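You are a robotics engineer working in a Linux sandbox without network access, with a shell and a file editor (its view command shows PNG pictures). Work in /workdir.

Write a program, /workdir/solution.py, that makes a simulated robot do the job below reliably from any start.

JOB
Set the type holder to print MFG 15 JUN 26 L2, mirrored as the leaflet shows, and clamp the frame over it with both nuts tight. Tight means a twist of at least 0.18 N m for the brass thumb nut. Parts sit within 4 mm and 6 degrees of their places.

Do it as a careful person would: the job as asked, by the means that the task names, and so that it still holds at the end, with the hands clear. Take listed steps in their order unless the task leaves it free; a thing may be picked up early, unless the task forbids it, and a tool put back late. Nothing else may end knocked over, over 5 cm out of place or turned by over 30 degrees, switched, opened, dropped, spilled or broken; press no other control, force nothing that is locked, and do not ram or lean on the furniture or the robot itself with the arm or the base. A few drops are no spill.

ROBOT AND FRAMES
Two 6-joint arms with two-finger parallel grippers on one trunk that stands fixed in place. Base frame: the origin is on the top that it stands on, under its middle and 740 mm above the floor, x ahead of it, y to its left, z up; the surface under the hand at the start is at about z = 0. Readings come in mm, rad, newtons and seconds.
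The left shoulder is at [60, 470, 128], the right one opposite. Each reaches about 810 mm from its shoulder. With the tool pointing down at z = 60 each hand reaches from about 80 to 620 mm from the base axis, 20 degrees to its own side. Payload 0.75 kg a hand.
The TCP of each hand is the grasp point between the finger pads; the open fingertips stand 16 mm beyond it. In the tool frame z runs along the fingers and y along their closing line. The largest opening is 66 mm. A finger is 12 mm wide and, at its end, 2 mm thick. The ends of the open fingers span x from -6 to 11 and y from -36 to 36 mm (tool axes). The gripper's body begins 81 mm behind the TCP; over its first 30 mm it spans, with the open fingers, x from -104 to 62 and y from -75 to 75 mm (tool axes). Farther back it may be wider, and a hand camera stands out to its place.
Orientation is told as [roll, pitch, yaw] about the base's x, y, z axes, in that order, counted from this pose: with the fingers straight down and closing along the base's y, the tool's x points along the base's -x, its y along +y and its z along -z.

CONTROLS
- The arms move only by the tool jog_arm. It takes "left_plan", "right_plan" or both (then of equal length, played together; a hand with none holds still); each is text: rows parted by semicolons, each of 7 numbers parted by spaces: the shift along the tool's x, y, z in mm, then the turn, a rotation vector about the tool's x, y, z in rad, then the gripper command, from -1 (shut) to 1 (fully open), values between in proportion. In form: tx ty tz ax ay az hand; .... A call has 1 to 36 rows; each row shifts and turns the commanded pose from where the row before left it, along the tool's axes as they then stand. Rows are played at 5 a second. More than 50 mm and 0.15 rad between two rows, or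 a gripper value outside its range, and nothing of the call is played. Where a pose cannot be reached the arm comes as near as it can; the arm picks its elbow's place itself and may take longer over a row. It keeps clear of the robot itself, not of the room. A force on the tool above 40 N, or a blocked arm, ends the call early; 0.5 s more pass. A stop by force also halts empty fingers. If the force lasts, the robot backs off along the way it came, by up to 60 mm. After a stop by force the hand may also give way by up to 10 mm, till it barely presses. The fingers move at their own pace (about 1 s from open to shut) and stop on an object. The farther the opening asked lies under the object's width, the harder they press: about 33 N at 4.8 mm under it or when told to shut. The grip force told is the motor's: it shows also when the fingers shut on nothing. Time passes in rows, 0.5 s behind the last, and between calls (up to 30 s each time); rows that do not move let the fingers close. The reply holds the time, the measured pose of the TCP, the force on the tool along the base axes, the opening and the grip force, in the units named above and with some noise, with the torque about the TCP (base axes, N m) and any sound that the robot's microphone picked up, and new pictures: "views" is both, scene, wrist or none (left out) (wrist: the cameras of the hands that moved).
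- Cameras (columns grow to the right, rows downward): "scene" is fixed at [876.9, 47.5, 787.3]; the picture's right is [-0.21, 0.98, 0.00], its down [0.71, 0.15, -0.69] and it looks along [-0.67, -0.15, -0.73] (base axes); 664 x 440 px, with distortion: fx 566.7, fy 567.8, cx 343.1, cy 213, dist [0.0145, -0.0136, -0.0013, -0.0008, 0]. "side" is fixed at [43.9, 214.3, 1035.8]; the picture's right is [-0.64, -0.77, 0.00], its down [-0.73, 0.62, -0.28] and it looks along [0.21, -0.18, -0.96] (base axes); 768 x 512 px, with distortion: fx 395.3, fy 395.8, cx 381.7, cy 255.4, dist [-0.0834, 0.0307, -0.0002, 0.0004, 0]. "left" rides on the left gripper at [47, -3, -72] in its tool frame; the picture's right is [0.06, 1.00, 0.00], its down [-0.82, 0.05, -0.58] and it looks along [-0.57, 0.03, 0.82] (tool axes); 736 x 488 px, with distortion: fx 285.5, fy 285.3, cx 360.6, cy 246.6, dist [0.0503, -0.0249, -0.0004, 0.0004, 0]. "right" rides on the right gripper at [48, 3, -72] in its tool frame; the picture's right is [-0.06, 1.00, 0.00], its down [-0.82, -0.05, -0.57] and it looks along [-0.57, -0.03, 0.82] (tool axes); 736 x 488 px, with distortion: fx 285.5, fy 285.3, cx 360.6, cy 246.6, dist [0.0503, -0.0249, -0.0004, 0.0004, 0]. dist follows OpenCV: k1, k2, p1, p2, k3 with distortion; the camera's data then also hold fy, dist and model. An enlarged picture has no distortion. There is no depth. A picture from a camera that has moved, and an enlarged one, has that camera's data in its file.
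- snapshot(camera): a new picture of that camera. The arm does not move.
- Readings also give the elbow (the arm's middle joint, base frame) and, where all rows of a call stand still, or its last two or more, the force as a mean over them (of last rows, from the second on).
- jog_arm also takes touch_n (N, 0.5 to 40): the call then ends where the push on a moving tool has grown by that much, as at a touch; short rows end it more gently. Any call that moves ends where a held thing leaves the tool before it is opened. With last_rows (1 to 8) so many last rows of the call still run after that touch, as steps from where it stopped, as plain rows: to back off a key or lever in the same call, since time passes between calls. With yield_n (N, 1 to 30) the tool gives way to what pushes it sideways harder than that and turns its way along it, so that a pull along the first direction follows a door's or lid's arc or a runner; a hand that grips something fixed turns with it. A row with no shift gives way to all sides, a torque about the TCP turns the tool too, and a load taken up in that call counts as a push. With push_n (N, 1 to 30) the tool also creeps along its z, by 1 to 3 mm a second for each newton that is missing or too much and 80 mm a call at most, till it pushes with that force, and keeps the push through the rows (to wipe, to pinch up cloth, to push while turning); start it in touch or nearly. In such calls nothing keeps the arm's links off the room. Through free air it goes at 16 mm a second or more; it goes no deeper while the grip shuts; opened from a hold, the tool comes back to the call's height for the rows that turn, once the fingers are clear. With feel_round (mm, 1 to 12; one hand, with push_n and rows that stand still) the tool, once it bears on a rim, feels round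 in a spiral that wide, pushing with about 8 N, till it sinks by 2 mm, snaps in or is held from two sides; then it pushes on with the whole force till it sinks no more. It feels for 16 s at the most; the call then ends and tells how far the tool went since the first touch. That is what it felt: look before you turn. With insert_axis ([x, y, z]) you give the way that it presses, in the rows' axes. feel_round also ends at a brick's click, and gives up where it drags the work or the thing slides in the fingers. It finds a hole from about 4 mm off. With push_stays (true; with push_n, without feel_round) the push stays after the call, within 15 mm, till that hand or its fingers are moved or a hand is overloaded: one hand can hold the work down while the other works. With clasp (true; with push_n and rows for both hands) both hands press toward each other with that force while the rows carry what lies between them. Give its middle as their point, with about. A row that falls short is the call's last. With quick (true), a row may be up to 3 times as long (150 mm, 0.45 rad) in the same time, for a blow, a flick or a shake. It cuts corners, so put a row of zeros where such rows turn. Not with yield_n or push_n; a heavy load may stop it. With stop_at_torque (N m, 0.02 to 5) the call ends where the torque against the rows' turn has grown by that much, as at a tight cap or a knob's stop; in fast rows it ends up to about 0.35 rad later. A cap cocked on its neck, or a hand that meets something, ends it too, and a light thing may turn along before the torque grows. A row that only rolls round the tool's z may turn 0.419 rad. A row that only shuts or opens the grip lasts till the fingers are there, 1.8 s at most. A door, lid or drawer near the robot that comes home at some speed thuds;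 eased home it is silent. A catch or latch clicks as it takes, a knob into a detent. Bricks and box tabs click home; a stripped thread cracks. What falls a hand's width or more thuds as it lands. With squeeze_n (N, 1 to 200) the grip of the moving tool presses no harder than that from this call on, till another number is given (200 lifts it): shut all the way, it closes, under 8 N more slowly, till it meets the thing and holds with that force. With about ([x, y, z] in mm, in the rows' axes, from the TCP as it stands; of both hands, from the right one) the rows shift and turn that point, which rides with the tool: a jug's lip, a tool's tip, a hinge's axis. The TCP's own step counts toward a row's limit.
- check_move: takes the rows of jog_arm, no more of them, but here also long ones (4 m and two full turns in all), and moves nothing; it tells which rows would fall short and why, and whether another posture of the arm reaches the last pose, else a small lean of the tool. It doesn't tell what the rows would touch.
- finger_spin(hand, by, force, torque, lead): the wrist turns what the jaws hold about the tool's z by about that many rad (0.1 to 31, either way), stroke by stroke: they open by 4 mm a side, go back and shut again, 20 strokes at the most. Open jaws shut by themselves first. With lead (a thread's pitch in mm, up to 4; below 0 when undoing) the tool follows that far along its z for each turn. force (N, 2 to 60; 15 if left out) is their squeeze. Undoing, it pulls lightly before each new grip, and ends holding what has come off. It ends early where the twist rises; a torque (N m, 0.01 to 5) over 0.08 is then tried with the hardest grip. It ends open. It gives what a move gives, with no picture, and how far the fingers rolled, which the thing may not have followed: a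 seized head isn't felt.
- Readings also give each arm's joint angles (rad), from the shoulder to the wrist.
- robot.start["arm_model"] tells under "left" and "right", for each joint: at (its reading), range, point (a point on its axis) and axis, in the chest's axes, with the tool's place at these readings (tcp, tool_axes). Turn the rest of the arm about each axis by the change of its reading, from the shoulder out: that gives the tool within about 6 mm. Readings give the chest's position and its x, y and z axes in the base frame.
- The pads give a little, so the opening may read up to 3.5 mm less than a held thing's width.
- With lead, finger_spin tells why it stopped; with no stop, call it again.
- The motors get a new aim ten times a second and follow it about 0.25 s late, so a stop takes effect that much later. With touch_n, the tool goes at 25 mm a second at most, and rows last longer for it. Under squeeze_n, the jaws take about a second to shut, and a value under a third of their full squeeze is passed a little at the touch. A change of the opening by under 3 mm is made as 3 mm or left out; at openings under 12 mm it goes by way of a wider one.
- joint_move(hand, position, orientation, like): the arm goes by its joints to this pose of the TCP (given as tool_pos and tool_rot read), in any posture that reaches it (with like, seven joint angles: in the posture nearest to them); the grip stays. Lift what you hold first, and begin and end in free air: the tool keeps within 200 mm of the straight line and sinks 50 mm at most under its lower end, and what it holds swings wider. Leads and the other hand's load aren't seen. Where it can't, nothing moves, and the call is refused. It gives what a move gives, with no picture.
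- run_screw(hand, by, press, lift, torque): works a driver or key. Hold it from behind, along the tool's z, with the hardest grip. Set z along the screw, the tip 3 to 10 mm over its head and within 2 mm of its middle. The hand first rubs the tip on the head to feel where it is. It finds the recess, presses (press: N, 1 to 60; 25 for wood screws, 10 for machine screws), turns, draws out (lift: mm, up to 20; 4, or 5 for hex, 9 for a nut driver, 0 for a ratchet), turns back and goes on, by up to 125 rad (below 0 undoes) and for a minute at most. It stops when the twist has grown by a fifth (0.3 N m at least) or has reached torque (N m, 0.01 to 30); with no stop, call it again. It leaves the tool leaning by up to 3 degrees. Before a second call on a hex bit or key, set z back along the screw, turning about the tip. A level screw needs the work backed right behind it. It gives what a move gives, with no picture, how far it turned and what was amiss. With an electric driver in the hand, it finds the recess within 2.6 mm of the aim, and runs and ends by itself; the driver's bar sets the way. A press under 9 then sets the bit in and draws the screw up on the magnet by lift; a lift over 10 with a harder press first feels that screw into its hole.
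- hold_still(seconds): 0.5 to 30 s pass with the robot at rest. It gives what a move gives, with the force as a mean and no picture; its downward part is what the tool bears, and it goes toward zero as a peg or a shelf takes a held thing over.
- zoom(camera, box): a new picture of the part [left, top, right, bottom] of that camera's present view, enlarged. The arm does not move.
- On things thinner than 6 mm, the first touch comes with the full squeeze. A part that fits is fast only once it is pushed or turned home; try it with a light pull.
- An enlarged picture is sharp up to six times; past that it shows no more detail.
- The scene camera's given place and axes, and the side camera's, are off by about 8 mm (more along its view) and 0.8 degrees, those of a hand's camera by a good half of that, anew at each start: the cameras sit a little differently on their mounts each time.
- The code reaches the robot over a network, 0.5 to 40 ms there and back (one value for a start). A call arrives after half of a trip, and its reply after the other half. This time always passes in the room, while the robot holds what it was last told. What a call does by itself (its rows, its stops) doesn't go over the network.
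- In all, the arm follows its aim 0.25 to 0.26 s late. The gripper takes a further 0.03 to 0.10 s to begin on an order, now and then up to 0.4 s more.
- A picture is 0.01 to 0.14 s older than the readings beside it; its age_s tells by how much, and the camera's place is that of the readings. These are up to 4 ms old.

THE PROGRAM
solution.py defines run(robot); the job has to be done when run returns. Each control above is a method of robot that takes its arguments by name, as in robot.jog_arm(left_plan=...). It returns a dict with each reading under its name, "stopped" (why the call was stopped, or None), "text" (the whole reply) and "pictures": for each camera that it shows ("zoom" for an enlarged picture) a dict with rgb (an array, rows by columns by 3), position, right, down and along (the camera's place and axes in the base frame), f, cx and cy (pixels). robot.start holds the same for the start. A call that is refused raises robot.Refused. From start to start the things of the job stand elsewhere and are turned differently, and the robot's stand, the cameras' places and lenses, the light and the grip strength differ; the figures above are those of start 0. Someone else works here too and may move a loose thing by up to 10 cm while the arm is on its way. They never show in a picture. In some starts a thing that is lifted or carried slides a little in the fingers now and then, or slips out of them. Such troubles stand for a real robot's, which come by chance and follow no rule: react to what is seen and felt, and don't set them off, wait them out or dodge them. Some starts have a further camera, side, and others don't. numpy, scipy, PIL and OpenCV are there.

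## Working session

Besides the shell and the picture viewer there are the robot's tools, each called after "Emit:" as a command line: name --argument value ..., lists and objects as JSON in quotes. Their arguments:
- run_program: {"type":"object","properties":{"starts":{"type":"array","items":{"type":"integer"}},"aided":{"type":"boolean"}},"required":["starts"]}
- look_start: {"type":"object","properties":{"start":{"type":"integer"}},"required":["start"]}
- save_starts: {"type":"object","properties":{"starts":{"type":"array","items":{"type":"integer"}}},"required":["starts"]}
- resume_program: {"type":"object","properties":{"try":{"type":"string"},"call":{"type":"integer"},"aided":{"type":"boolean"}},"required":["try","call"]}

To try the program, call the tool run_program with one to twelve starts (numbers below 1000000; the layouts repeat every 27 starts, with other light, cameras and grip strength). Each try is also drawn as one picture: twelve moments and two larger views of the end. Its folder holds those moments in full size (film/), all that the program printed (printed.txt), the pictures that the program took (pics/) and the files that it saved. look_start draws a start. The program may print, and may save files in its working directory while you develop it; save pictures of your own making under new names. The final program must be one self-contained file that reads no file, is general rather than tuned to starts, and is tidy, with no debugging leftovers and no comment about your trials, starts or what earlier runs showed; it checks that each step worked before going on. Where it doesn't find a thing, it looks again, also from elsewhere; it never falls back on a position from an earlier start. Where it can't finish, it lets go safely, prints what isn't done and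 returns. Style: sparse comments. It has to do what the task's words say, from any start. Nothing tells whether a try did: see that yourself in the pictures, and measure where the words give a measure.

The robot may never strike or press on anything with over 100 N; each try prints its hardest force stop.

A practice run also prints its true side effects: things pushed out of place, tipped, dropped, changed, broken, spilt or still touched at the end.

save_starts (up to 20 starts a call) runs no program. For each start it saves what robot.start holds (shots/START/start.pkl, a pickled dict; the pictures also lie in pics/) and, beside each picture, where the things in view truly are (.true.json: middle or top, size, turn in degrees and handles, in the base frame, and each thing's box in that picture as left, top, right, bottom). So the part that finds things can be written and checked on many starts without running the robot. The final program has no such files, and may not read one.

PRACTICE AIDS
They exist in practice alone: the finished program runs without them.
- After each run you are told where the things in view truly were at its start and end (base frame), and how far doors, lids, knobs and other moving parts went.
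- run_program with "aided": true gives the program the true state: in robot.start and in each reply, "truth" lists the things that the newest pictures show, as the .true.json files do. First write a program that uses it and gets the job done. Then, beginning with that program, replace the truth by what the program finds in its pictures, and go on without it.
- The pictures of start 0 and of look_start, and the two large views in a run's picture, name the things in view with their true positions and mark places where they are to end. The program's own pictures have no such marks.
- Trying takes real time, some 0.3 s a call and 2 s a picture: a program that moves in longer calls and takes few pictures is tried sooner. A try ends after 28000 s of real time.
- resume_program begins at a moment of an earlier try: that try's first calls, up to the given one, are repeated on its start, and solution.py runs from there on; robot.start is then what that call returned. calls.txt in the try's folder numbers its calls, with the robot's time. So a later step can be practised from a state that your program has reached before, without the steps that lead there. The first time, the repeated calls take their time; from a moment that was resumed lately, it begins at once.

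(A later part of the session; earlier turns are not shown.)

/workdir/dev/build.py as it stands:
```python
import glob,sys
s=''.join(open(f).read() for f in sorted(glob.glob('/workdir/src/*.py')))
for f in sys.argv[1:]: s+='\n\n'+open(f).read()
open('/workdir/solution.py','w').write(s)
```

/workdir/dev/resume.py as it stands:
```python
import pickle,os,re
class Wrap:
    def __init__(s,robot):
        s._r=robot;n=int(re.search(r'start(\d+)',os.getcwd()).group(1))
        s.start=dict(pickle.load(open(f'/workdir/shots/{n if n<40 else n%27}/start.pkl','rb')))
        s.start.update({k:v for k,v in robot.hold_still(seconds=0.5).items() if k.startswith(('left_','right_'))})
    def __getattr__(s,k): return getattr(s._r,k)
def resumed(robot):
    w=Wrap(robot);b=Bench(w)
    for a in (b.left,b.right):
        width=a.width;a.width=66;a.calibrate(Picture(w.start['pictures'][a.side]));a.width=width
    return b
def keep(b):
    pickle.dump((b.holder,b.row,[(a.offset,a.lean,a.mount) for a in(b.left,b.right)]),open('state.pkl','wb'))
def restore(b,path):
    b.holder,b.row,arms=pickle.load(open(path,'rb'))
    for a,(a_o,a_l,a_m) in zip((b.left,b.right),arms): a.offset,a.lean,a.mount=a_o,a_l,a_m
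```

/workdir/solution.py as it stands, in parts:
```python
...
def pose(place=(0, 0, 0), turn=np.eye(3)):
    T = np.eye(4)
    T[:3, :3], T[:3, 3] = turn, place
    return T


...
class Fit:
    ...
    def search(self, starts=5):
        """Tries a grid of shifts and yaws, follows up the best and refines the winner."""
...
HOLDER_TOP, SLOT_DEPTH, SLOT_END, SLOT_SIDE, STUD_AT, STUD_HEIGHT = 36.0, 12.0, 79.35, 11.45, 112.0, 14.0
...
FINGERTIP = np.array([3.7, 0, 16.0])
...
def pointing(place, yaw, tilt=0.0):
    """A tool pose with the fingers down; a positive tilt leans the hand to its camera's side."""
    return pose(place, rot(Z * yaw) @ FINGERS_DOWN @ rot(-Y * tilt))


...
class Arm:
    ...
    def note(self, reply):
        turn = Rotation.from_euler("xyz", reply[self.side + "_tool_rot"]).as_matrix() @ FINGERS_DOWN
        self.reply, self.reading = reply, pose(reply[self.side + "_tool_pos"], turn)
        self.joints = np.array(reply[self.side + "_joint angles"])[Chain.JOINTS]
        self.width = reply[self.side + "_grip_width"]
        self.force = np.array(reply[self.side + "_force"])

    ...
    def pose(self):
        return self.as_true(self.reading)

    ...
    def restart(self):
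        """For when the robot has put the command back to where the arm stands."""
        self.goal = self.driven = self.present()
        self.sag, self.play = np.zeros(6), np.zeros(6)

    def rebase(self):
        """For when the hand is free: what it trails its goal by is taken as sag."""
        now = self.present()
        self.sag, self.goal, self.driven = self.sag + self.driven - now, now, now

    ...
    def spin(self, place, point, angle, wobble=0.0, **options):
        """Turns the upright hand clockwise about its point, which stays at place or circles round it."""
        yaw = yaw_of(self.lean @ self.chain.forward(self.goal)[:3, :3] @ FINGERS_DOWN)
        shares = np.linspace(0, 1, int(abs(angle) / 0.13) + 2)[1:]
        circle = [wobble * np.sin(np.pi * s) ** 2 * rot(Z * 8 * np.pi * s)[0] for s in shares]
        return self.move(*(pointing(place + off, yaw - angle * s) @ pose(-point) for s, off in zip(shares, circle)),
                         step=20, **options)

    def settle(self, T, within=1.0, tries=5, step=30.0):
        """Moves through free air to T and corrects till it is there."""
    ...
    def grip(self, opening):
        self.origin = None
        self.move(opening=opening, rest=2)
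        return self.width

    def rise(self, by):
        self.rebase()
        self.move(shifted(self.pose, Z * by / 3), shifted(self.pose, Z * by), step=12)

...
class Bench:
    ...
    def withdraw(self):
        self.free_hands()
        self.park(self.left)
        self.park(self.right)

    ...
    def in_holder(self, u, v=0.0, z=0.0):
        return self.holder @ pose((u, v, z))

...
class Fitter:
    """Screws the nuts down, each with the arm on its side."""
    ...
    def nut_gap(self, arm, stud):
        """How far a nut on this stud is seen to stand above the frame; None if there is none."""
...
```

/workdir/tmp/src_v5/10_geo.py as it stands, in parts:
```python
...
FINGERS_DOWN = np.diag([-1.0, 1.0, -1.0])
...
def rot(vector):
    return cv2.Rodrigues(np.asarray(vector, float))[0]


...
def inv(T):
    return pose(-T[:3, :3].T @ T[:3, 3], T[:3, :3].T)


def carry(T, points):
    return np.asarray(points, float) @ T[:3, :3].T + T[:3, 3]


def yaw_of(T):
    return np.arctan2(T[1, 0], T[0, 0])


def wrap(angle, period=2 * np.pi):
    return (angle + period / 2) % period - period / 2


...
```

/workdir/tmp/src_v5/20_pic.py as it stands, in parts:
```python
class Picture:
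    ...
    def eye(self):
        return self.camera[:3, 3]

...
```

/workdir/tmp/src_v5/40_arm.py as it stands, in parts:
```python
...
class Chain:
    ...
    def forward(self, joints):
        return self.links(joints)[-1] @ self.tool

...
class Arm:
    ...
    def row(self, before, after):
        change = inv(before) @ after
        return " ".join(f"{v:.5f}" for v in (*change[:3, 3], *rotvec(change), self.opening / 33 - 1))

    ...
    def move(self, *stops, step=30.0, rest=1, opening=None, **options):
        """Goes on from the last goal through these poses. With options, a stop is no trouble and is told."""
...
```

Emit:
resume_program --try "056_start109" --call 549 --aided true

```text
start 109: the program ran to its end; ended at 1363 s after 379 calls; force stops 0; side effects: none; picture: runs/059_start109/film.png
truly, at the start (base frame, mm): mfg type middle [209.0, 279.0, 19.0], turned -73.0 degrees; figure one type middle [119.0, 191.0, 19.0], turned -73.0 degrees; figure five type middle [190.0, 152.0, 19.0], turned -73.0 degrees; june type middle [138.0, 318.0, 19.0], turned -73.0 degrees; figure two type middle [85.0, 301.0, 19.0], turned -73.0 degrees; figure six type middle [243.0, 168.0, 19.0], turned -73.0 degrees; letter l type middle [155.0, 263.0, 19.0], turned -73.0 degrees; figure two type middle [226.0, 224.0, 19.0], turned -73.0 degrees; clamp frame middle [256.0, -345.0, 17.0], turned -90.0 degrees; brass thumb nut middle [144.0, -135.0, 6.0], turned 90.0 degrees; brass thumb nut middle [34.0, -262.0, 6.0], turned -89.0 degrees; leaflet middle [454.0, 57.0, 133.0], turned -85.0 degrees; exp type middle [136.0, 135.0, 19.0], turned -73.0 degrees; july type middle [172.0, 207.0, 19.0], turned -73.0 degrees; figure three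 type middle [192.0, 335.0, 19.0], turned -73.0 degrees; type case middle [164.0, 235.0, 6.0], turned -73.0 degrees
truly, at the end (base frame, mm): mfg type middle [235.0, -111.0, 39.0], turned -90.0 degrees; figure one type middle [235.0, -86.0, 39.0], turned -90.0 degrees; figure five type middle [235.0, -72.0, 39.0], turned -90.0 degrees; june type middle [235.0, -47.0, 39.0], turned -90.0 degrees; figure two type middle [235.0, 20.0, 39.0], turned -91.0 degrees; figure six type middle [235.0, -8.0, 39.0], turned -90.0 degrees; letter l type middle [235.0, 6.0, 39.0], turned -90.0 degrees; figure two type middle [235.0, -22.0, 39.0], turned -90.0 degrees; clamp frame middle [235.0, -49.0, 39.0], turned -90.0 degrees; brass thumb nut middle [235.0, -162.0, 47.0], turned 84.0 degrees; brass thumb nut middle [235.0, 62.0, 47.0], turned -8.0 degrees; figure three type middle [192.0, 335.0, 19.0], turned -73.0 degrees; frame rest middle [256.0, -345.0, 7.0], turned -90.0 degrees; july type middle [172.0, 207.0, 19.0], turned -73.0 degrees; type case middle [164.0, 235.0, 6.0], turned -73.0 degrees; figure seven type middle [102.0, 246.0, 19.0], turned -73.0 degrees
gap 1.0157157760144742
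{'name': 'brass thumb nut', 'centre': [235.0, -162.0, 47.0], 'size': [26.0, 26.0, 11.0], 'yaw': 84.0, 'tilt': 0, 'foot_top_z': [41.0, 52.0]}
right 19.9 [84.0] -5/84:-0.04 -11/84:-0.17 -16/87:-0.27 -22/93:-0.27 -28/99:-0.20 -34/105:-0.16 -40/111:-0.14 -46/117:-0.15 -51/123:-0.17 -57/129:-0.14 -63/134:-0.17 -68/140:-0.14
right 19.7 [140.0] 3/137:0.07 7/133:0.15 11/129:0.17 15/126:0.10 19/122:0.14 24/118:0.05 27/114:0.14 31/110:0.16 35/106:0.15 40/102:0.17 44/98:0.16 48/95:0.08 51/92:0.23 55/90:0.24 59/87:0.27 63/86:0.30 67/85:0.24 71/85:0.26 76/85:0.10 80/85:0.25 83/85:0.27 87/84:0.26
gap 2.1987296540939383
left 20.1 [-8.0] -5/-8:-0.15 -11/-6:-0.22 -17/0:-0.19 -23/5:-0.17 -29/11:-0.04 -34/17:-0.16 -40/23:-0.13 -46/29:-0.16 -52/35:-0.09 -57/40:-0.14 -63/46:-0.15 -69/53:-0.10
left 19.9 [53.0] 4/49:0.04 8/45:0.18 12/41:0.16 16/37:0.16 20/33:0.12 24/29:0.18 28/25:0.19 32/21:0.08 36/17:0.03 40/13:0.09 44/9:0.18 48/5:0.15 52/1:0.16 56/-2:0.22 60/-5:0.22 64/-7:0.25 68/-8:0.24 72/-8:0.22 76/-8:0.23 80/-8:0.16 84/-8:0.12 88/-8:0.12
```

Emit:
resume_program --try "056_start111" --call 504 --aided true

```text
start 111: the program ran to its end; ended at 1298 s after 377 calls; force stops 0; side effects: none; picture: runs/060_start111/film.png
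truly, at the start (base frame, mm): mfg type middle [346.0, 297.0, 19.0], turned -97.0 degrees; figure one type middle [228.0, 253.0, 19.0], turned -97.0 degrees; figure five type middle [276.0, 188.0, 19.0], turned -97.0 degrees; june type middle [297.0, 361.0, 19.0], turned -97.0 degrees; figure two type middle [242.0, 368.0, 19.0], turned -97.0 degrees; figure six type middle [332.0, 182.0, 19.0], turned -97.0 degrees; letter l type middle [290.0, 303.0, 19.0], turned -97.0 degrees; figure two type middle [339.0, 239.0, 19.0], turned -97.0 degrees; clamp frame middle [311.0, -348.0, 17.0], turned -59.0 degrees; brass thumb nut middle [339.0, -58.0, 6.0], turned 25.0 degrees; brass thumb nut middle [341.0, -112.0, 6.0], turned 76.0 degrees; figure three type middle [353.0, 354.0, 19.0], turned -97.0 degrees; leaflet middle [552.0, 35.0, 133.0], turned -92.0 degrees; exp type middle [221.0, 195.0, 19.0], turned -97.0 degrees; type case middle [287.0, 275.0, 6.0], turned -97.0 degrees; figure seven type middle [235.0, 310.0, 19.0], turned -97.0 degrees
truly, at the end (base frame, mm): mfg type middle [285.0, -61.0, 39.0], turned -90.0 degrees; figure one type middle [285.0, -36.0, 39.0], turned -90.0 degrees; figure five type middle [285.0, -22.0, 39.0], turned -90.0 degrees; june type middle [285.0, 3.0, 39.0], turned -90.0 degrees; figure two type middle [285.0, 28.0, 39.0], turned -90.0 degrees; figure six type middle [285.0, 42.0, 39.0], turned -90.0 degrees; letter l type middle [285.0, 56.0, 39.0], turned -90.0 degrees; figure two type middle [285.0, 70.0, 39.0], turned -90.0 degrees; clamp frame middle [284.0, 0.0, 39.0], turned -90.0 degrees; brass thumb nut middle [285.0, 112.0, 47.0], turned 90.0 degrees; brass thumb nut middle [285.0, -112.0, 47.0], turned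 76.0 degrees; figure seven type middle [235.0, 310.0, 19.0], turned -97.0 degrees; july type middle [283.0, 246.0, 19.0], turned -97.0 degrees; frame rest middle [311.0, -349.0, 7.0], turned -59.0 degrees; type case middle [287.0, 275.0, 6.0], turned -97.0 degrees; figure three type middle [353.0, 354.0, 19.0], turned -97.0 degrees
gap 2.0024757342696375
{'name': 'brass thumb nut', 'centre': [285.0, -112.0, 47.0], 'size': [26.0, 26.0, 11.0], 'yaw': 78.0, 'tilt': 0, 'foot_top_z': [41.0, 52.0]}
right 33.3 [78.0] -5/80:-0.21 -11/86:-0.15 -17/92:-0.20 -23/98:-0.15 -29/104:-0.16 -34/110:-0.11 -40/116:-0.14 -46/121:-0.12 -52/127:-0.13 -57/133:-0.13 -63/139:-0.03 -68/144:-0.15
right 33.2 [144.0] 3/141:0.12 7/137:0.11 11/133:0.15 15/129:0.13 20/125:0.10 23/122:0.10 27/117:0.07 31/114:0.13 35/110:0.13 39/105:0.10 43/102:0.11 47/98:0.12 51/94:0.07 55/90:0.17 59/86:0.17 63/83:0.21 67/80:0.22 71/78:0.24 75/77:0.23 79/77:0.28 83/76:0.24 87/76:0.23
gap 2.310902523665419
left 32.9 [93.0] -5/93:-0.17 -11/93:-0.13 -16/94:-0.24 -22/98:-0.18 -28/103:-0.24 -34/109:-0.13 -40/115:-0.09 -45/121:-0.11 -51/127:-0.10 -57/133:-0.12 -63/139:-0.12 -68/144:-0.12
left 32.8 [144.0] 3/141:0.11 7/137:0.12 12/133:0.11 15/129:0.11 19/125:0.11 23/121:0.11 27/117:0.12 31/113:0.17 35/109:0.18 39/106:0.20 43/102:0.27 47/99:0.28 51/96:0.29 55/94:0.36 59/92:0.26 63/92:0.30 67/91:0.31 72/91:0.22 75/91:0.24 80/91:0.06 83/91:0.23 87/90:0.31
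```

```bash
cd /workdir; grep -l finger_spin runs/*/solution.py dev/*.py | head; grep -h -i -A3 "finger_spin" runs/00*/printed.txt runs/01*/printed.txt 2>/dev/null | head -20 | cut -c1-300
cat > dev/t0.py <<'EOF'
import glob
def setup(robot):
    n=int(re.search(r'start(\d+)',os.getcwd()).group(1))
    b=resumed(robot);restore(b,sorted(glob.glob(f'/workdir/runs/056_start{n}/state8.pkl'))[0]);return b,Fitter(b)
def nut(arm,stud):
    t=arm.robot.snapshot(camera=arm.side)['truth']
    if isinstance(t,dict): t=[x for v in t.values() if isinstance(v,list) for x in v]
    return min([x for x in t if 'nut' in x['name']],key=lambda x:abs(x['centre'][1]-stud[1,3]))['yaw']
def down(f,arm,stud):
    f.nut_gap(arm,stud);arm.grip(f.OPEN)
    for height in (30,12,-4): arm.settle(pointing(stud[:3,3]+Z*height,0)@pose(-FINGERTIP),2,3,step=10)
def put(arm,stud,depth,point):
    arm.grip(38);arm.rebase();T=pointing(stud[:3,3]-depth*Z,0)@pose(-np.array(point));arm.settle(T,0.7,5,step=8)
def loosen(arm,stud,a=0.7):
    put(arm,stud,6,FINGERTIP);arm.grip(0);arm.spin(stud[:3,3]-6*Z,FINGERTIP,-a);arm.grip(38)
EOF
cat > dev/t1.py <<'EOF'
def run(robot):
    b,f=setup(robot)
    for arm,u in ((b.right,STUD_AT),(b.left,-STUD_AT)):
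        stud=b.in_holder(u,0,STUD_HEIGHT);down(f,arm,stud);print(arm.side,nut(arm,stud))
        for tq,depth in ((0.2,7),(0.3,7),(0.5,7)):
            loosen(arm,stud);a=nut(arm,stud);put(arm,stud,depth,(0,0,16))
            r=robot.finger_spin(hand=arm.side,by=3.0,force=15,torque=tq,lead=1.0);arm.note(r);arm.restart()
            print(tq,a,'->',nut(arm,stud),r['stopped'],[l for l in r['text'].split('\n') if not l.startswith(('left_','right_','chest','clock'))])
        arm.grip(38);arm.rise(70)
    b.withdraw()
EOF
python3 dev/build.py dev/resume.py dev/t0.py dev/t1.py dev/debug.py
```

```text
runs/016_start0/solution.py
runs/017_start0/solution.py
runs/018_start0/solution.py
runs/019_start0/solution.py
```

Emit:
resume_program --try "056_start109" --call 549 --aided true

```text
start 109: the program ran to its end; ended at 1387 s after 125 calls; force stops 0; side effects: none; picture: runs/061_start109/film.png
truly, at the start (base frame, mm): mfg type middle [209.0, 279.0, 19.0], turned -73.0 degrees; figure one type middle [119.0, 191.0, 19.0], turned -73.0 degrees; figure five type middle [190.0, 152.0, 19.0], turned -73.0 degrees; june type middle [138.0, 318.0, 19.0], turned -73.0 degrees; figure two type middle [85.0, 301.0, 19.0], turned -73.0 degrees; figure six type middle [243.0, 168.0, 19.0], turned -73.0 degrees; letter l type middle [155.0, 263.0, 19.0], turned -73.0 degrees; figure two type middle [226.0, 224.0, 19.0], turned -73.0 degrees; clamp frame middle [256.0, -345.0, 17.0], turned -90.0 degrees; brass thumb nut middle [144.0, -135.0, 6.0], turned 90.0 degrees; brass thumb nut middle [34.0, -262.0, 6.0], turned -89.0 degrees; leaflet middle [454.0, 57.0, 133.0], turned -85.0 degrees; exp type middle [136.0, 135.0, 19.0], turned -73.0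 degrees; july type middle [172.0, 207.0, 19.0], turned -73.0 degrees; figure three type middle [192.0, 335.0, 19.0], turned -73.0 degrees; type case middle [164.0, 235.0, 6.0], turned -73.0 degrees
truly, at the end (base frame, mm): mfg type middle [235.0, -111.0, 39.0], turned -90.0 degrees; figure one type middle [235.0, -86.0, 39.0], turned -90.0 degrees; figure five type middle [235.0, -72.0, 39.0], turned -90.0 degrees; june type middle [235.0, -47.0, 39.0], turned -90.0 degrees; figure two type middle [235.0, 20.0, 39.0], turned -90.0 degrees; figure six type middle [235.0, -8.0, 39.0], turned -90.0 degrees; letter l type middle [235.0, 6.0, 39.0], turned -90.0 degrees; figure two type middle [235.0, -22.0, 39.0], turned -90.0 degrees; clamp frame middle [235.0, -49.0, 39.0], turned -90.0 degrees; brass thumb nut middle [235.0, -162.0, 47.0], turned 86.0 degrees; brass thumb nut middle [235.0, 62.0, 47.0], turned -25.0 degrees; figure three type middle [192.0, 335.0, 19.0], turned -73.0 degrees; frame rest middle [256.0, -345.0, 7.0], turned -90.0 degrees; july type middle [172.0, 207.0, 19.0], turned -73.0 degrees; type case middle [164.0, 235.0, 6.0], turned -73.0 degrees; figure seven type middle [102.0, 246.0, 19.0], turned -73.0 degrees
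right 84.0
0.2 112.0 -> 89.0 the twist at the wrist rose to the torque asked for ['fingers rolled: 0.96', 'strokes: 2', 'stopped: the twist at the wrist rose to the torque asked for']
0.3 115.0 -> 86.0 the twist at the wrist rose to the torque asked for ['fingers rolled: 2.286', 'strokes: 4', 'stopped: the twist at the wrist rose to the torque asked for']
0.5 111.0 -> 86.0 the grip shut on nothing ['fingers rolled: 1.571', 'strokes: 3', 'stopped: the grip shut on nothing']
left -8.0
0.2 22.0 -> 0.0 the grip shut on nothing ['fingers rolled: 0.436', 'strokes: 1', 'stopped: the grip shut on nothing']
0.3 39.0 -> -10.0 the grip shut on nothing ['fingers rolled: 2.723', 'strokes: 3', 'stopped: the grip shut on nothing']
0.5 20.0 -> -25.0 None ['fingers rolled: 3.002', 'strokes: 2']
```

```bash
cd /workdir; cat > dev/t1.py <<'EOF'
def turn(arm,place,point,angle,per):
    yaw=yaw_of(arm.lean@arm.chain.forward(arm.goal)[:3,:3]@FINGERS_DOWN);n=int(round(angle/per))
    if per<0.14: return arm.move(*(pointing(place,yaw-per*(k+1))@pose(-np.array(point)) for k in range(n)),step=20,stop_at_torque=2)
    r=arm.robot.jog_arm(**{arm.side+'_plan':';'.join([f'0 0 0 0 0 {per} -1']*n)},views='none');arm.note(r);arm.restart()
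def run(robot):
    b,f=setup(robot)
    for arm,u in ((b.right,STUD_AT),(b.left,-STUD_AT)):
        stud=b.in_holder(u,0,STUD_HEIGHT);down(f,arm,stud);print(arm.side,nut(arm,stud))
        for depth,x,per in ((4,3.7,0.125),(7,3.7,0.125),(9,3.7,0.125),(7,0,0.125),(7,0,0.4),(7,3.7,0.03),(7,7,0.125),(7,-3,0.125),(1,3.7,0.125)):
            loosen(arm,stud,0.6);a=nut(arm,stud);out=[]
            for k in range(2):
                put(arm,stud,depth,(x,0,16));arm.grip(0);turn(arm,stud[:3,3]-depth*Z,(x,0,16),1.2,per)
                out.append(f"{nut(arm,stud):.0f} M{arm.reply[arm.side+'_moment'][2]:.2f} z{carry(arm.pose,FINGERTIP)[2]:.1f} w{arm.width}")
            print(depth,x,per,a,'->',*out)
        arm.grip(38);arm.rise(70)
    b.withdraw()
EOF
python3 dev/build.py dev/resume.py dev/t0.py dev/t1.py dev/debug.py
```

```text
(no output)
```

Emit:
resume_program --try "056_start109" --call 549 --aided true

```text
start 109: the program crashed; ended at 1136 s after 83 calls; force stops 2, the hardest at 41 N; side effects: wj type frame is still touched; picture: runs/062_start109/film.png
truly, at the start (base frame, mm): mfg type middle [209.0, 279.0, 19.0], turned -73.0 degrees; figure one type middle [119.0, 191.0, 19.0], turned -73.0 degrees; figure five type middle [190.0, 152.0, 19.0], turned -73.0 degrees; june type middle [138.0, 318.0, 19.0], turned -73.0 degrees; figure two type middle [85.0, 301.0, 19.0], turned -73.0 degrees; figure six type middle [243.0, 168.0, 19.0], turned -73.0 degrees; letter l type middle [155.0, 263.0, 19.0], turned -73.0 degrees; figure two type middle [226.0, 224.0, 19.0], turned -73.0 degrees; clamp frame middle [256.0, -345.0, 17.0], turned -90.0 degrees; brass thumb nut middle [144.0, -135.0, 6.0], turned 90.0 degrees; brass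 thumb nut middle [34.0, -262.0, 6.0], turned -89.0 degrees; leaflet middle [454.0, 57.0, 133.0], turned -85.0 degrees; exp type middle [136.0, 135.0, 19.0], turned -73.0 degrees; july type middle [172.0, 207.0, 19.0], turned -73.0 degrees; figure three type middle [192.0, 335.0, 19.0], turned -73.0 degrees; type case middle [164.0, 235.0, 6.0], turned -73.0 degrees
truly, at the end (base frame, mm): mfg type middle [235.0, -111.0, 39.0], turned -90.0 degrees; figure one type middle [235.0, -86.0, 39.0], turned -90.0 degrees; figure five type middle [235.0, -72.0, 39.0], turned -90.0 degrees; june type middle [235.0, -47.0, 39.0], turned -90.0 degrees; figure two type middle [235.0, 20.0, 39.0], turned -91.0 degrees; figure six type middle [235.0, -8.0, 39.0], turned -90.0 degrees; letter l type middle [235.0, 6.0, 39.0], turned -90.0 degrees; figure two type middle [235.0, -22.0, 39.0], turned -90.0 degrees; clamp frame middle [235.0, -49.0, 39.0], turned -90.0 degrees; brass thumb nut middle [235.0, -162.0, 47.0], turned 97.0 degrees; brass thumb nut middle [235.0, 62.0, 47.0], turned -8.0 degrees; frame rest middle [256.0, -345.0, 7.0], turned -90.0 degrees; figure three type middle [192.0, 335.0, 19.0], turned -73.0 degrees; july type middle [172.0, 207.0, 19.0], turned -73.0 degrees; type case middle [164.0, 235.0, 6.0], turned -73.0 degrees; figure seven type middle [102.0, 246.0, 19.0], turned -73.0 degrees
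right 84.0
4 3.7 0.125 84.0 -> 84 M-0.05 z44.3 w0.0 85 M0.05 z44.6 w0.0
7 3.7 0.125 107.0 -> 84 M0.33 z43.6 w24.0 84 M0.28 z42.9 w18.6
1136 settle<put  the force on the tool passed its limit  [ 261. -161.   55.]
Traceback (most recent call last):
  File "solution.py", line 2055, in run
    put(arm,stud,depth,(x,0,16));arm.grip(0);turn(arm,stud[:3,3]-depth*Z,(x,0,16),1.2,per)
    ~~~^^^^^^^^^^^^^^^^^^^^^^^^^
  File "solution.py", line 2039, in put
    arm.grip(38);arm.rebase();T=pointing(stud[:3,3]-depth*Z,0)@pose(-np.array(point));arm.settle(T,0.7,5,step=8)
                                                                                      ~~~~~~~~~~^^^^^^^^^^^^^^^^
  File "solution.py", line 987, in settle
    self.move(T, step=step)
    ~~~~~~~~~^^^^^^^^^^^^^^
  File "solution.py", line 2083, in _move
    if err: raise err
            ^^^^^^^^^
  File "solution.py", line 2076, in _move
    try: stop=_om(self,*stops,**k)
              ~~~^^^^^^^^^^^^^^^^^
  File "solution.py", line 968, in move
    raise Trouble(f"the {self.side} hand: {stop}")
<run_path>.Trouble: the right hand: stopped in row 2 (right hand): the force on the tool passed its limit at 41 N (the readings are from after the stop); the commanded pose is now the measured one
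```

```bash
cd /workdir; head -32 runs/062_start109/log.txt | cut -c1-130
```

```text
1012 r travel<nut_gap at[ 202.1 -160.4  119.4] miss[ 0.7 -2.3 -5.6][-1.4  0.3  0.2] F[-1.8 -7.4 -1.2] w43.8 g0 
   fit7 sight_holder<nut_gap s0.73 n219 d[-1.1  3.1  1. ][-1.   0.1 -0. ] e[0.5 0.5 0.7] 
   fit8 sight_holder<nut_gap s0.95 n189 d[-0.   0.2  0.6][-0.1 -0.1 -0. ] e[0.4 0.5 0.6] 
   fit9 find_nuts<nut_gap s0.47 n68 d[-0.4 -0.9 -1.6][-0.1 -0.1  0. ] e[0.2 0.  0.4] H:[111.3  -0.1  17.4] [-0.  -0.1 89.4]
gap 1.279508296081417
1013 r down<run at[ 198.8 -161.2  117.9] miss[ 0.7 -1.9 -5.5][-1.2  0.3  0.1] F[-1.6 -6.6 -1.9] w43.8 g0 
1015 r settle<down at[ 238.6 -158.1   94.2] miss[-1.5  0.  -1.8][-0.3  0.2 -0.4] F[-4.1 -6.6 -0.1] w43.8 g0 
1016 r settle<down at[ 239.6 -157.8   95.2] miss[-0.5  0.3 -0.8][-0.   0.2 -0.3] F[-1.8  1.1 -4.8] w43.8 g0 
1017 r settle<down at[ 240.6 -157.9   81. ] miss[0.5 0.2 3. ][ 0.4 -0.3  0.3] F[-0.7  1.5  3.4] w43.8 g0 
1018 r settle<down at[ 240.7 -158.4   77.1] miss[ 0.6 -0.3 -0.9][-0.  -0.1  0.3] F[0.1 1.1 3.4] w43.8 g0 
1020 r settle<down at[ 241.3 -158.1   62.7] miss[1.2 0.  0.7][-0.   0.4 -0.1] F[-0.1  1.7  3.1] w43.8 g0 
1020 r put<loosen at[ 241.1 -158.5   62. ] miss[ 1.  -0.4 -0. ][-0.   0.4 -0.2] F[0.5 2.3 2.6] w37.8 g0 
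1022 r settle<put at[ 241.3 -158.8   60.1] miss[ 1.2 -0.7  0.1][-0.1 -0.4  0.2] F[1.7 0.7 2.1] w37.8 g0 
1022 r settle<put at[ 239.3 -158.4   59.7] miss[-0.8 -0.3 -0.3][-0.1  0.1 -0.1] F[ 0.4 -1.   2.5] w37.8 g0 
1023 r settle<put at[ 238.4 -158.4   59.1] miss[-1.7 -0.3 -0.9][-0.   0.5 -0. ] F[-1.9  1.3  3. ] w37.8 g0 
1024 r settle<put at[ 240.3 -159.1   59.2] miss[ 0.2 -1.  -0.8][-0.3  0.1  0. ] F[-3.3 -5.9 -0.4] w37.8 g0 
1025 r settle<put at[ 241.6 -157.8   60.1] miss[1.5 0.3 0.1][-0.1 -0.3  0. ] F[-0.2 -1.9 -4.6] w37.8 g0 
1027 r loosen<run at[ 241.9 -157.6   60.6] miss[1.8 0.5 0.6][-0.  -0.4 -0. ] F[-0.6 -1.2 -1.4] w24.6 g20 
1028 r spin<loosen at[ 243.9 -151.3   61.2] miss[4.5 4.7 1.2][ 1.  -1.  -0.8] F[ 0.7 -1.1 -0.9] w23.7 g20 
1030 r loosen<run at[ 242.3 -153.9   61. ] miss[2.9 2.1 1. ][ 0.1 -0.8 -0.4] F[-0.4 -2.6  0.7] w37.6 g0 
1031 r put<run at[ 242.2 -153.9   60.9] miss[2.8 2.1 0.9][ 0.1 -0.8 -0.4] F[-0.8 -1.  -0.4] w37.6 g0 
1034 r settle<put at[ 237.7 -159.1   61.5] miss[-2.4 -1.  -0.5][-0.   0.5  0.7] F[ 4.1  7.2 -0.2] w37.6 g0 
1035 r settle<put at[ 239.6 -159.2   61.9] miss[-0.5 -1.1 -0.1][-0.1  0.1 -0. ] F[-4.9 -6.4 -1.3] w37.6 g0 
1036 r settle<put at[ 241.5 -158.    62. ] miss[ 1.4  0.1 -0. ][-0.2 -0.2 -0.2] F[-4.  -6.6  0.4] w37.6 g0 
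1037 r settle<put at[ 240.1 -158.    61.5] miss[ 0.   0.1 -0.5][ 0.3  0.  -0.3] F[ 3.7  8.7 -2. ] w37.6 g0 
1038 r run<<module> at[ 240.  -157.8   61.5] miss[-0.1  0.3 -0.5][ 0.4  0.  -0.4] F[3.2 7.5 0.1] w24.8 g20 
1042 r turn<run at[ 243.  -178.7   60.4] miss[ 0.  0. -0.][-0. -0. -0.] F[ 1.   2.6 -0.1] w0.0 g16 STOP stopped in row 11 (right h
1043 r put<run at[ 242.9 -178.4   60.3] miss[-0.1  0.3 -0.1][ 0.1  0.  -0. ] F[0.6 2.4 0.4] w38.1 g0 
1049 r settle<put at[ 240.  -159.8   60. ] miss[-0.1 -1.7 -2. ][-0.6  0.1 -0.1] F[-3.9 -6.4 -1.5] w38.1 g0 
1050 r settle<put at[ 239.6 -158.8   60.9] miss[-0.5 -0.7 -1.1][-0.1  0.2 -0.1] F[ 0.4 -0.8 -4.2] w38.1 g0 
1051 r settle<put at[ 240.7 -158.    61.9] miss[ 0.6  0.1 -0.1][-0.1 -0.1  0.2] F[ 0.2 -1.4 -4.4] w38.1 g0 
1052 r run<<module> at[ 241.  -157.6   62.2] miss[0.9 0.5 0.2][ 0.1 -0.2  0.3] F[1.  1.8 0.2] w24.6 g20 
```

```bash
cd /workdir; cat > dev/t1.py <<'EOF'
def put(arm,stud,depth,point):
    arm.grip(38);arm.rebase();place=stud[:3,3]-depth*Z
    arm.spin(place,point,wrap(yaw_of(arm.pose@pose(turn=FINGERS_DOWN))));arm.settle(pointing(place,0)@pose(-np.array(point)),1.2,3,step=8)
def loosen(arm,stud,a=0.3):
    for k in range(2): put(arm,stud,4,FINGERTIP);arm.grip(0);turn(arm,FINGERTIP,-a,-0.3);arm.grip(38)
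def turn(arm,point,angle,per):
    n=int(round(angle/per));c=pose(np.array(point))@pose(turn=rot(Z*per))@pose(-np.array(point))
    r=arm.robot.jog_arm(**{arm.side+'_plan':';'.join([arm.row(np.eye(4),c)]*n)},views='none',quick=True);arm.note(r);arm.restart()
def run(robot):
    b,f=setup(robot)
    for arm,u in ((b.right,STUD_AT),(b.left,-STUD_AT)):
        stud=b.in_holder(u,0,STUD_HEIGHT);down(f,arm,stud);print(arm.side,nut(arm,stud))
        for depth,x,per,ang in ((4,3.7,0.03,0.6),(4,3.7,0.12,0.6),(4,3.7,0.3,0.6),(4,3.7,0.44,0.88),(4,1,0.3,0.6),(4,6.5,0.3,0.6),(6,3.7,0.3,0.6),(1,3.7,0.3,0.6)):
            loosen(arm,stud);a=nut(arm,stud);out=[]
            for k in range(4):
                put(arm,stud,depth,(x,0,16));arm.grip(0);turn(arm,(x,0,16),ang,per);c=carry(inv(arm.pose),stud[:3,3])
                out.append(f"| {nut(arm,stud):.0f} M{arm.reply[arm.side+'_moment'][2]:.2f} x{c[0]:.0f} w{arm.width:.0f}")
            print(depth,x,per,a,*out)
        arm.grip(38);arm.rise(70)
    b.withdraw()
EOF
python3 dev/build.py dev/resume.py dev/t0.py dev/t1.py dev/debug.py
```

```text
(no output)
```

Emit:
resume_program --try "056_start109" --call 549 --aided true

```text
start 109: the program crashed; ended at 1030 s after 22 calls; force stops 0; side effects: none; picture: runs/063_start109/film.png
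truly, at the start (base frame, mm): mfg type middle [209.0, 279.0, 19.0], turned -73.0 degrees; figure one type middle [119.0, 191.0, 19.0], turned -73.0 degrees; figure five type middle [190.0, 152.0, 19.0], turned -73.0 degrees; june type middle [138.0, 318.0, 19.0], turned -73.0 degrees; figure two type middle [85.0, 301.0, 19.0], turned -73.0 degrees; figure six type middle [243.0, 168.0, 19.0], turned -73.0 degrees; letter l type middle [155.0, 263.0, 19.0], turned -73.0 degrees; figure two type middle [226.0, 224.0, 19.0], turned -73.0 degrees; clamp frame middle [256.0, -345.0, 17.0], turned -90.0 degrees; brass thumb nut middle [144.0, -135.0, 6.0], turned 90.0 degrees; brass thumb nut middle [34.0, -262.0, 6.0], turned -89.0 degrees; leaflet middle [454.0, 57.0, 133.0], turned -85.0 degrees; exp type middle [136.0, 135.0, 19.0], turned -73.0 degrees; july type middle [172.0, 207.0, 19.0], turned -73.0 degrees; figure three type middle [192.0, 335.0, 19.0], turned -73.0 degrees; type case middle [164.0, 235.0, 6.0], turned -73.0 degrees
truly, at the end (base frame, mm): mfg type middle [235.0, -111.0, 39.0], turned -90.0 degrees; figure one type middle [235.0, -86.0, 39.0], turned -90.0 degrees; figure five type middle [235.0, -72.0, 39.0], turned -90.0 degrees; june type middle [235.0, -47.0, 39.0], turned -90.0 degrees; figure two type middle [235.0, 20.0, 39.0], turned -91.0 degrees; figure six type middle [235.0, -8.0, 39.0], turned -90.0 degrees; letter l type middle [235.0, 6.0, 39.0], turned -90.0 degrees; figure two type middle [235.0, -22.0, 39.0], turned -90.0 degrees; clamp frame middle [235.0, -49.0, 39.0], turned -90.0 degrees; brass thumb nut middle [235.0, -162.0, 47.0], turned 90.0 degrees; brass thumb nut middle [235.0, 62.0, 47.0], turned -8.0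 degrees; frame rest middle [256.0, -345.0, 7.0], turned -90.0 degrees; figure three type middle [192.0, 335.0, 19.0], turned -73.0 degrees; july type middle [172.0, 207.0, 19.0], turned -73.0 degrees; type case middle [164.0, 235.0, 6.0], turned -73.0 degrees; figure seven type middle [102.0, 246.0, 19.0], turned -73.0 degrees
right 84.0
Traceback (most recent call last):
  File "solution.py", line 2059, in run
    put(arm,stud,depth,(x,0,16));arm.grip(0);turn(arm,(x,0,16),ang,per);c=carry(inv(arm.pose),stud[:3,3])
    ~~~^^^^^^^^^^^^^^^^^^^^^^^^^
  File "solution.py", line 2046, in put
    arm.spin(place,point,wrap(yaw_of(arm.pose@pose(turn=FINGERS_DOWN))));arm.settle(pointing(place,0)@pose(-np.array(point)),1.2,3,step=8)
    ~~~~~~~~^^^^^^^^^^^^^^^^^^^^^^^^^^^^^^^^^^^^^^^^^^^^^^^^^^^^^^^^^^^^
  File "solution.py", line 977, in spin
    return self.move(*(pointing(place + off, yaw - angle * s) @ pose(-point) for s, off in zip(shares, circle)),
           ~~~~~~~~~^^^^^^^^^^^^^^^^^^^^^^^^^^^^^^^^^^^^^^^^^^^^^^^^^^^^^^^^^^^^^^^^^^^^^^^^^^^^^^^^^^^^^^^^^^^^
  File "solution.py", line 977, in <genexpr>
    return self.move(*(pointing(place + off, yaw - angle * s) @ pose(-point) for s, off in zip(shares, circle)),
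                                                                     ^^^^^^
TypeError: bad operand type for unary -: 'tuple'
```

```bash
cd /workdir; sed -i 's/    arm.grip(38);arm.rebase();place=/    point=np.array(point);arm.grip(38);arm.rebase();place=/' dev/t1.py; python3 dev/build.py dev/resume.py dev/t0.py dev/t1.py dev/debug.py
```

```text
(no output)
```

Emit:
resume_program --try "056_start109" --call 549 --aided true

```text
start 109: the program ran to its end; ended at 1767 s after 706 calls; force stops 0; side effects: none; picture: runs/064_start109/film.png
truly, at the start (base frame, mm): mfg type middle [209.0, 279.0, 19.0], turned -73.0 degrees; figure one type middle [119.0, 191.0, 19.0], turned -73.0 degrees; figure five type middle [190.0, 152.0, 19.0], turned -73.0 degrees; june type middle [138.0, 318.0, 19.0], turned -73.0 degrees; figure two type middle [85.0, 301.0, 19.0], turned -73.0 degrees; figure six type middle [243.0, 168.0, 19.0], turned -73.0 degrees; letter l type middle [155.0, 263.0, 19.0], turned -73.0 degrees; figure two type middle [226.0, 224.0, 19.0], turned -73.0 degrees; clamp frame middle [256.0, -345.0, 17.0], turned -90.0 degrees; brass thumb nut middle [144.0, -135.0, 6.0], turned 90.0 degrees; brass thumb nut middle [34.0, -262.0, 6.0], turned -89.0 degrees; leaflet middle [454.0, 57.0, 133.0], turned -85.0 degrees; exp type middle [136.0, 135.0, 19.0], turned -73.0 degrees; july type middle [172.0, 207.0, 19.0], turned -73.0 degrees; figure three type middle [192.0, 335.0, 19.0], turned -73.0 degrees; type case middle [164.0, 235.0, 6.0], turned -73.0 degrees
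truly, at the end (base frame, mm): mfg type middle [235.0, -111.0, 39.0], turned -90.0 degrees; figure one type middle [235.0, -86.0, 39.0], turned -90.0 degrees; figure five type middle [235.0, -72.0, 39.0], turned -90.0 degrees; june type middle [235.0, -47.0, 39.0], turned -90.0 degrees; figure two type middle [235.0, 20.0, 39.0], turned -91.0 degrees; figure six type middle [235.0, -8.0, 39.0], turned -90.0 degrees; letter l type middle [235.0, 6.0, 39.0], turned -90.0 degrees; figure two type middle [235.0, -22.0, 39.0], turned -90.0 degrees; clamp frame middle [235.0, -49.0, 39.0], turned -90.0 degrees; brass thumb nut middle [235.0, -162.0, 47.0], turned 75.0 degrees; brass thumb nut middle [235.0, 62.0, 47.0], turned -74.0 degrees; figure three type middle [192.0, 335.0, 19.0], turned -73.0 degrees; frame rest middle [256.0, -345.0, 7.0], turned -90.0 degrees; july type middle [172.0, 207.0, 19.0], turned -73.0 degrees; type case middle [164.0, 235.0, 6.0], turned -73.0 degrees; figure seven type middle [102.0, 246.0, 19.0], turned -73.0 degrees
right 84.0
4 3.7 0.03 89.0 | 86 M0.23 x5 w25 | 85 M0.26 x-1 w25 | 84 M0.23 x3 w25 | 84 M0.29 x-0 w25
4 3.7 0.12 90.0 | 84 M0.31 x-0 w25 | 84 M0.26 x-0 w25 | 84 M0.18 x-1 w24 | 84 M0.27 x0 w25
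4 3.7 0.3 88.0 | 88 M0.21 x-3 w24 | 84 M0.31 x5 w25 | 84 M0.32 x0 w25 | 84 M0.27 x3 w25
4 3.7 0.44 90.0 | 84 M0.37 x-4 w24 | 84 M0.24 x2 w25 | 84 M0.21 x3 w25 | 84 M0.24 x3 w25
4 1 0.3 88.0 | 88 M0.21 x-4 w23 | 88 M0.18 x-5 w23 | 129 M-0.01 x-14 w0 | 97 M0.15 x0 w24
4 6.5 0.3 130.0 | 99 M0.17 x5 w24 | 85 M0.29 x8 w25 | 85 M0.28 x9 w25 | 85 M0.22 x6 w25
6 3.7 0.3 90.0 | 85 M0.24 x-0 w25 | 85 M0.30 x3 w25 | 74 M0.35 x5 w25 | 74 M0.18 x-5 w23
1 3.7 0.3 74.0 | 74 M0.16 x-12 w11 | 74 M0.10 x-4 w23 | 74 M0.21 x-11 w11 | 74 M0.35 x3 w24
left -8.0
4 3.7 0.03 0.0 | -8 M0.34 x4 w25 | -8 M0.32 x1 w25 | -9 M0.40 x8 w25 | -9 M0.27 x4 w25
4 3.7 0.12 15.0 | -6 M0.30 x5 w25 | -8 M0.31 x3 w25 | -8 M0.28 x4 w25 | -8 M0.31 x3 w25
4 3.7 0.3 15.0 | -75 M0.39 x5 w24 | -75 M0.40 x4 w25 | -75 M0.42 x3 w24 | -75 M0.36 x2 w25
4 3.7 0.44 -75.0 | -75 M0.16 x4 w25 | -75 M0.24 x5 w25 | -75 M0.17 x3 w25 | -75 M0.21 x1 w25
4 1 0.3 -74.0 | -74 M0.39 x1 w25 | -74 M0.28 x1 w25 | -74 M0.42 x2 w24 | -74 M0.36 x1 w24
4 6.5 0.3 -74.0 | -74 M0.11 x10 w0 | -74 M0.38 x2 w25 | -74 M0.26 x17 w19 | -74 M0.11 x19 w10
6 3.7 0.3 -74.0 | -74 M0.39 x5 w25 | -74 M0.43 x5 w25 | -74 M0.35 x1 w25 | -74 M0.37 x2 w25
1 3.7 0.3 -74.0 | -74 M0.33 x1 w25 | -74 M0.39 x2 w25 | -74 M0.35 x1 w24 | -74 M0.33 x4 w24
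```

```bash
cd /workdir; cat > dev/t1.py <<'EOF'
def put(arm,stud,depth,point):
    point=np.array(point);arm.grip(38);arm.rebase();place=stud[:3,3]-depth*Z
    arm.spin(place,point,wrap(yaw_of(arm.pose@pose(turn=FINGERS_DOWN))));arm.settle(pointing(place,0)@pose(-np.array(point)),1.2,3,step=8)
def turn(arm,point,angle,per,**k):
    n=int(round(angle/per));c=pose(np.array(point))@pose(turn=rot(Z*per))@pose(-np.array(point))
    r=arm.robot.jog_arm(**{arm.side+'_plan':';'.join([arm.row(np.eye(4),c)]*n)},views='none',**k);arm.note(r);arm.restart();return r['stopped']
def run(robot):
    b,f=setup(robot)
    for arm,u in ((b.right,STUD_AT),(b.left,-STUD_AT)):
        stud=b.in_holder(u,0,STUD_HEIGHT);down(f,arm,stud);a0=nut(arm,stud);print(arm.side,a0)
        for tq in (0.04,0.08,0.12,0.16,0.2,0.25,0.3,0.08,0.16,0.25):
            for _ in range(4):
                a=nut(arm,stud)
                if a-a0>24: break
                put(arm,stud,4,FINGERTIP);arm.grip(0);turn(arm,FINGERTIP,-max(np.radians(32-(a-a0)),0.1),-0.1)
            put(arm,stud,4,FINGERTIP);arm.grip(0);s=turn(arm,FINGERTIP,0.9,0.025,stop_at_torque=tq)
            print(tq,a,'->',nut(arm,stud),'stop' if s else 'none',f"hand {np.degrees(-yaw_of(arm.pose@pose(turn=FINGERS_DOWN))):.0f} M{arm.reply[arm.side+'_moment'][2]:.2f}")
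        for k in range(3):
            put(arm,stud,4,FINGERTIP);arm.grip(0);turn(arm,FINGERTIP,0.24,0.12)
            print(nut(arm,stud),arm.reply[arm.side+'_moment'][2],*[robot.hold_still(seconds=0.5)[arm.side+'_moment'][2] for _ in range(8)])
        arm.grip(38);arm.rise(70)
    b.withdraw()
EOF
python3 dev/build.py dev/resume.py dev/t0.py dev/t1.py dev/debug.py
```

```text
(no output)
```

Emit:
resume_program --try "056_start111" --call 504 --aided true

```text
start 111: the program ran to its end; ended at 1584 s after 465 calls; force stops 0; side effects: none; picture: runs/065_start111/film.png
truly, at the start (base frame, mm): mfg type middle [346.0, 297.0, 19.0], turned -97.0 degrees; figure one type middle [228.0, 253.0, 19.0], turned -97.0 degrees; figure five type middle [276.0, 188.0, 19.0], turned -97.0 degrees; june type middle [297.0, 361.0, 19.0], turned -97.0 degrees; figure two type middle [242.0, 368.0, 19.0], turned -97.0 degrees; figure six type middle [332.0, 182.0, 19.0], turned -97.0 degrees; letter l type middle [290.0, 303.0, 19.0], turned -97.0 degrees; figure two type middle [339.0, 239.0, 19.0], turned -97.0 degrees; clamp frame middle [311.0, -348.0, 17.0], turned -59.0 degrees; brass thumb nut middle [339.0, -58.0, 6.0], turned 25.0 degrees; brass thumb nut middle [341.0, -112.0, 6.0], turned 76.0 degrees; figure three type middle [353.0, 354.0, 19.0], turned -97.0 degrees; leaflet middle [552.0, 35.0, 133.0], turned -92.0 degrees; exp type middle [221.0, 195.0, 19.0], turned -97.0 degrees; type case middle [287.0, 275.0, 6.0], turned -97.0 degrees; figure seven type middle [235.0, 310.0, 19.0], turned -97.0 degrees
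truly, at the end (base frame, mm): mfg type middle [285.0, -61.0, 39.0], turned -90.0 degrees; figure one type middle [285.0, -36.0, 39.0], turned -90.0 degrees; figure five type middle [285.0, -22.0, 39.0], turned -90.0 degrees; june type middle [285.0, 3.0, 39.0], turned -90.0 degrees; figure two type middle [285.0, 28.0, 39.0], turned -90.0 degrees; figure six type middle [285.0, 42.0, 39.0], turned -90.0 degrees; letter l type middle [285.0, 56.0, 39.0], turned -90.0 degrees; figure two type middle [285.0, 70.0, 39.0], turned -90.0 degrees; clamp frame middle [284.0, 0.0, 39.0], turned -90.0 degrees; brass thumb nut middle [285.0, 112.0, 47.0], turned 92.0 degrees; brass thumb nut middle [285.0, -112.0, 47.0], turned 76.0 degrees; figure seven type middle [235.0, 310.0, 19.0], turned -97.0 degrees; july type middle [283.0, 246.0, 19.0], turned -97.0 degrees; frame rest middle [311.0, -349.0, 7.0], turned -59.0 degrees; type case middle [287.0, 275.0, 6.0], turned -97.0 degrees; figure three type middle [353.0, 354.0, 19.0], turned -97.0 degrees
right 78.0
0.04 107.0 -> 86.0 stop hand 21 M-0.20
0.08 114.0 -> 85.0 stop hand 30 M-0.06
0.12 117.0 -> 86.0 stop hand 30 M-0.21
0.16 112.0 -> 81.0 stop hand 32 M-0.21
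0.2 103.0 -> 80.0 stop hand 28 M-0.04
0.25 109.0 -> 82.0 stop hand 27 M-0.14
0.3 103.0 -> 77.0 none hand 51 M0.25
0.08 107.0 -> 90.0 stop hand 18 M-0.14
0.16 105.0 -> 86.0 stop hand 20 M-0.07
0.25 111.0 -> 79.0 none hand 51 M0.22
76.0 0.43 0.31 0.3 0.26 0.28 0.24 0.23 0.24 0.27
76.0 0.32 0.25 0.21 0.22 0.14 0.14 0.17 0.16 0.15
76.0 0.41 0.34 0.28 0.24 0.28 0.28 0.26 0.25 0.26
left 93.0
0.04 124.0 -> 105.0 stop hand 19 M-0.22
0.08 122.0 -> 105.0 stop hand 13 M-0.25
0.12 122.0 -> 102.0 stop hand 21 M-0.27
0.16 125.0 -> 102.0 stop hand 33 M-0.25
0.2 124.0 -> 93.0 stop hand 48 M-0.14
0.25 123.0 -> 95.0 stop hand 44 M-0.05
0.3 125.0 -> 96.0 stop hand 42 M-0.19
0.08 124.0 -> 107.0 stop hand 17 M-0.10
0.16 124.0 -> 99.0 stop hand 38 M-0.17
0.25 127.0 -> 93.0 none hand 50 M0.43
93.0 0.29 0.28 0.3 0.24 0.23 0.24 0.25 0.25 0.24
93.0 0.32 0.29 0.2 0.11 0.08 0.14 0.12 0.13 0.11
92.0 0.35 0.33 0.28 0.31 0.26 0.26 0.23 0.27 0.26
```

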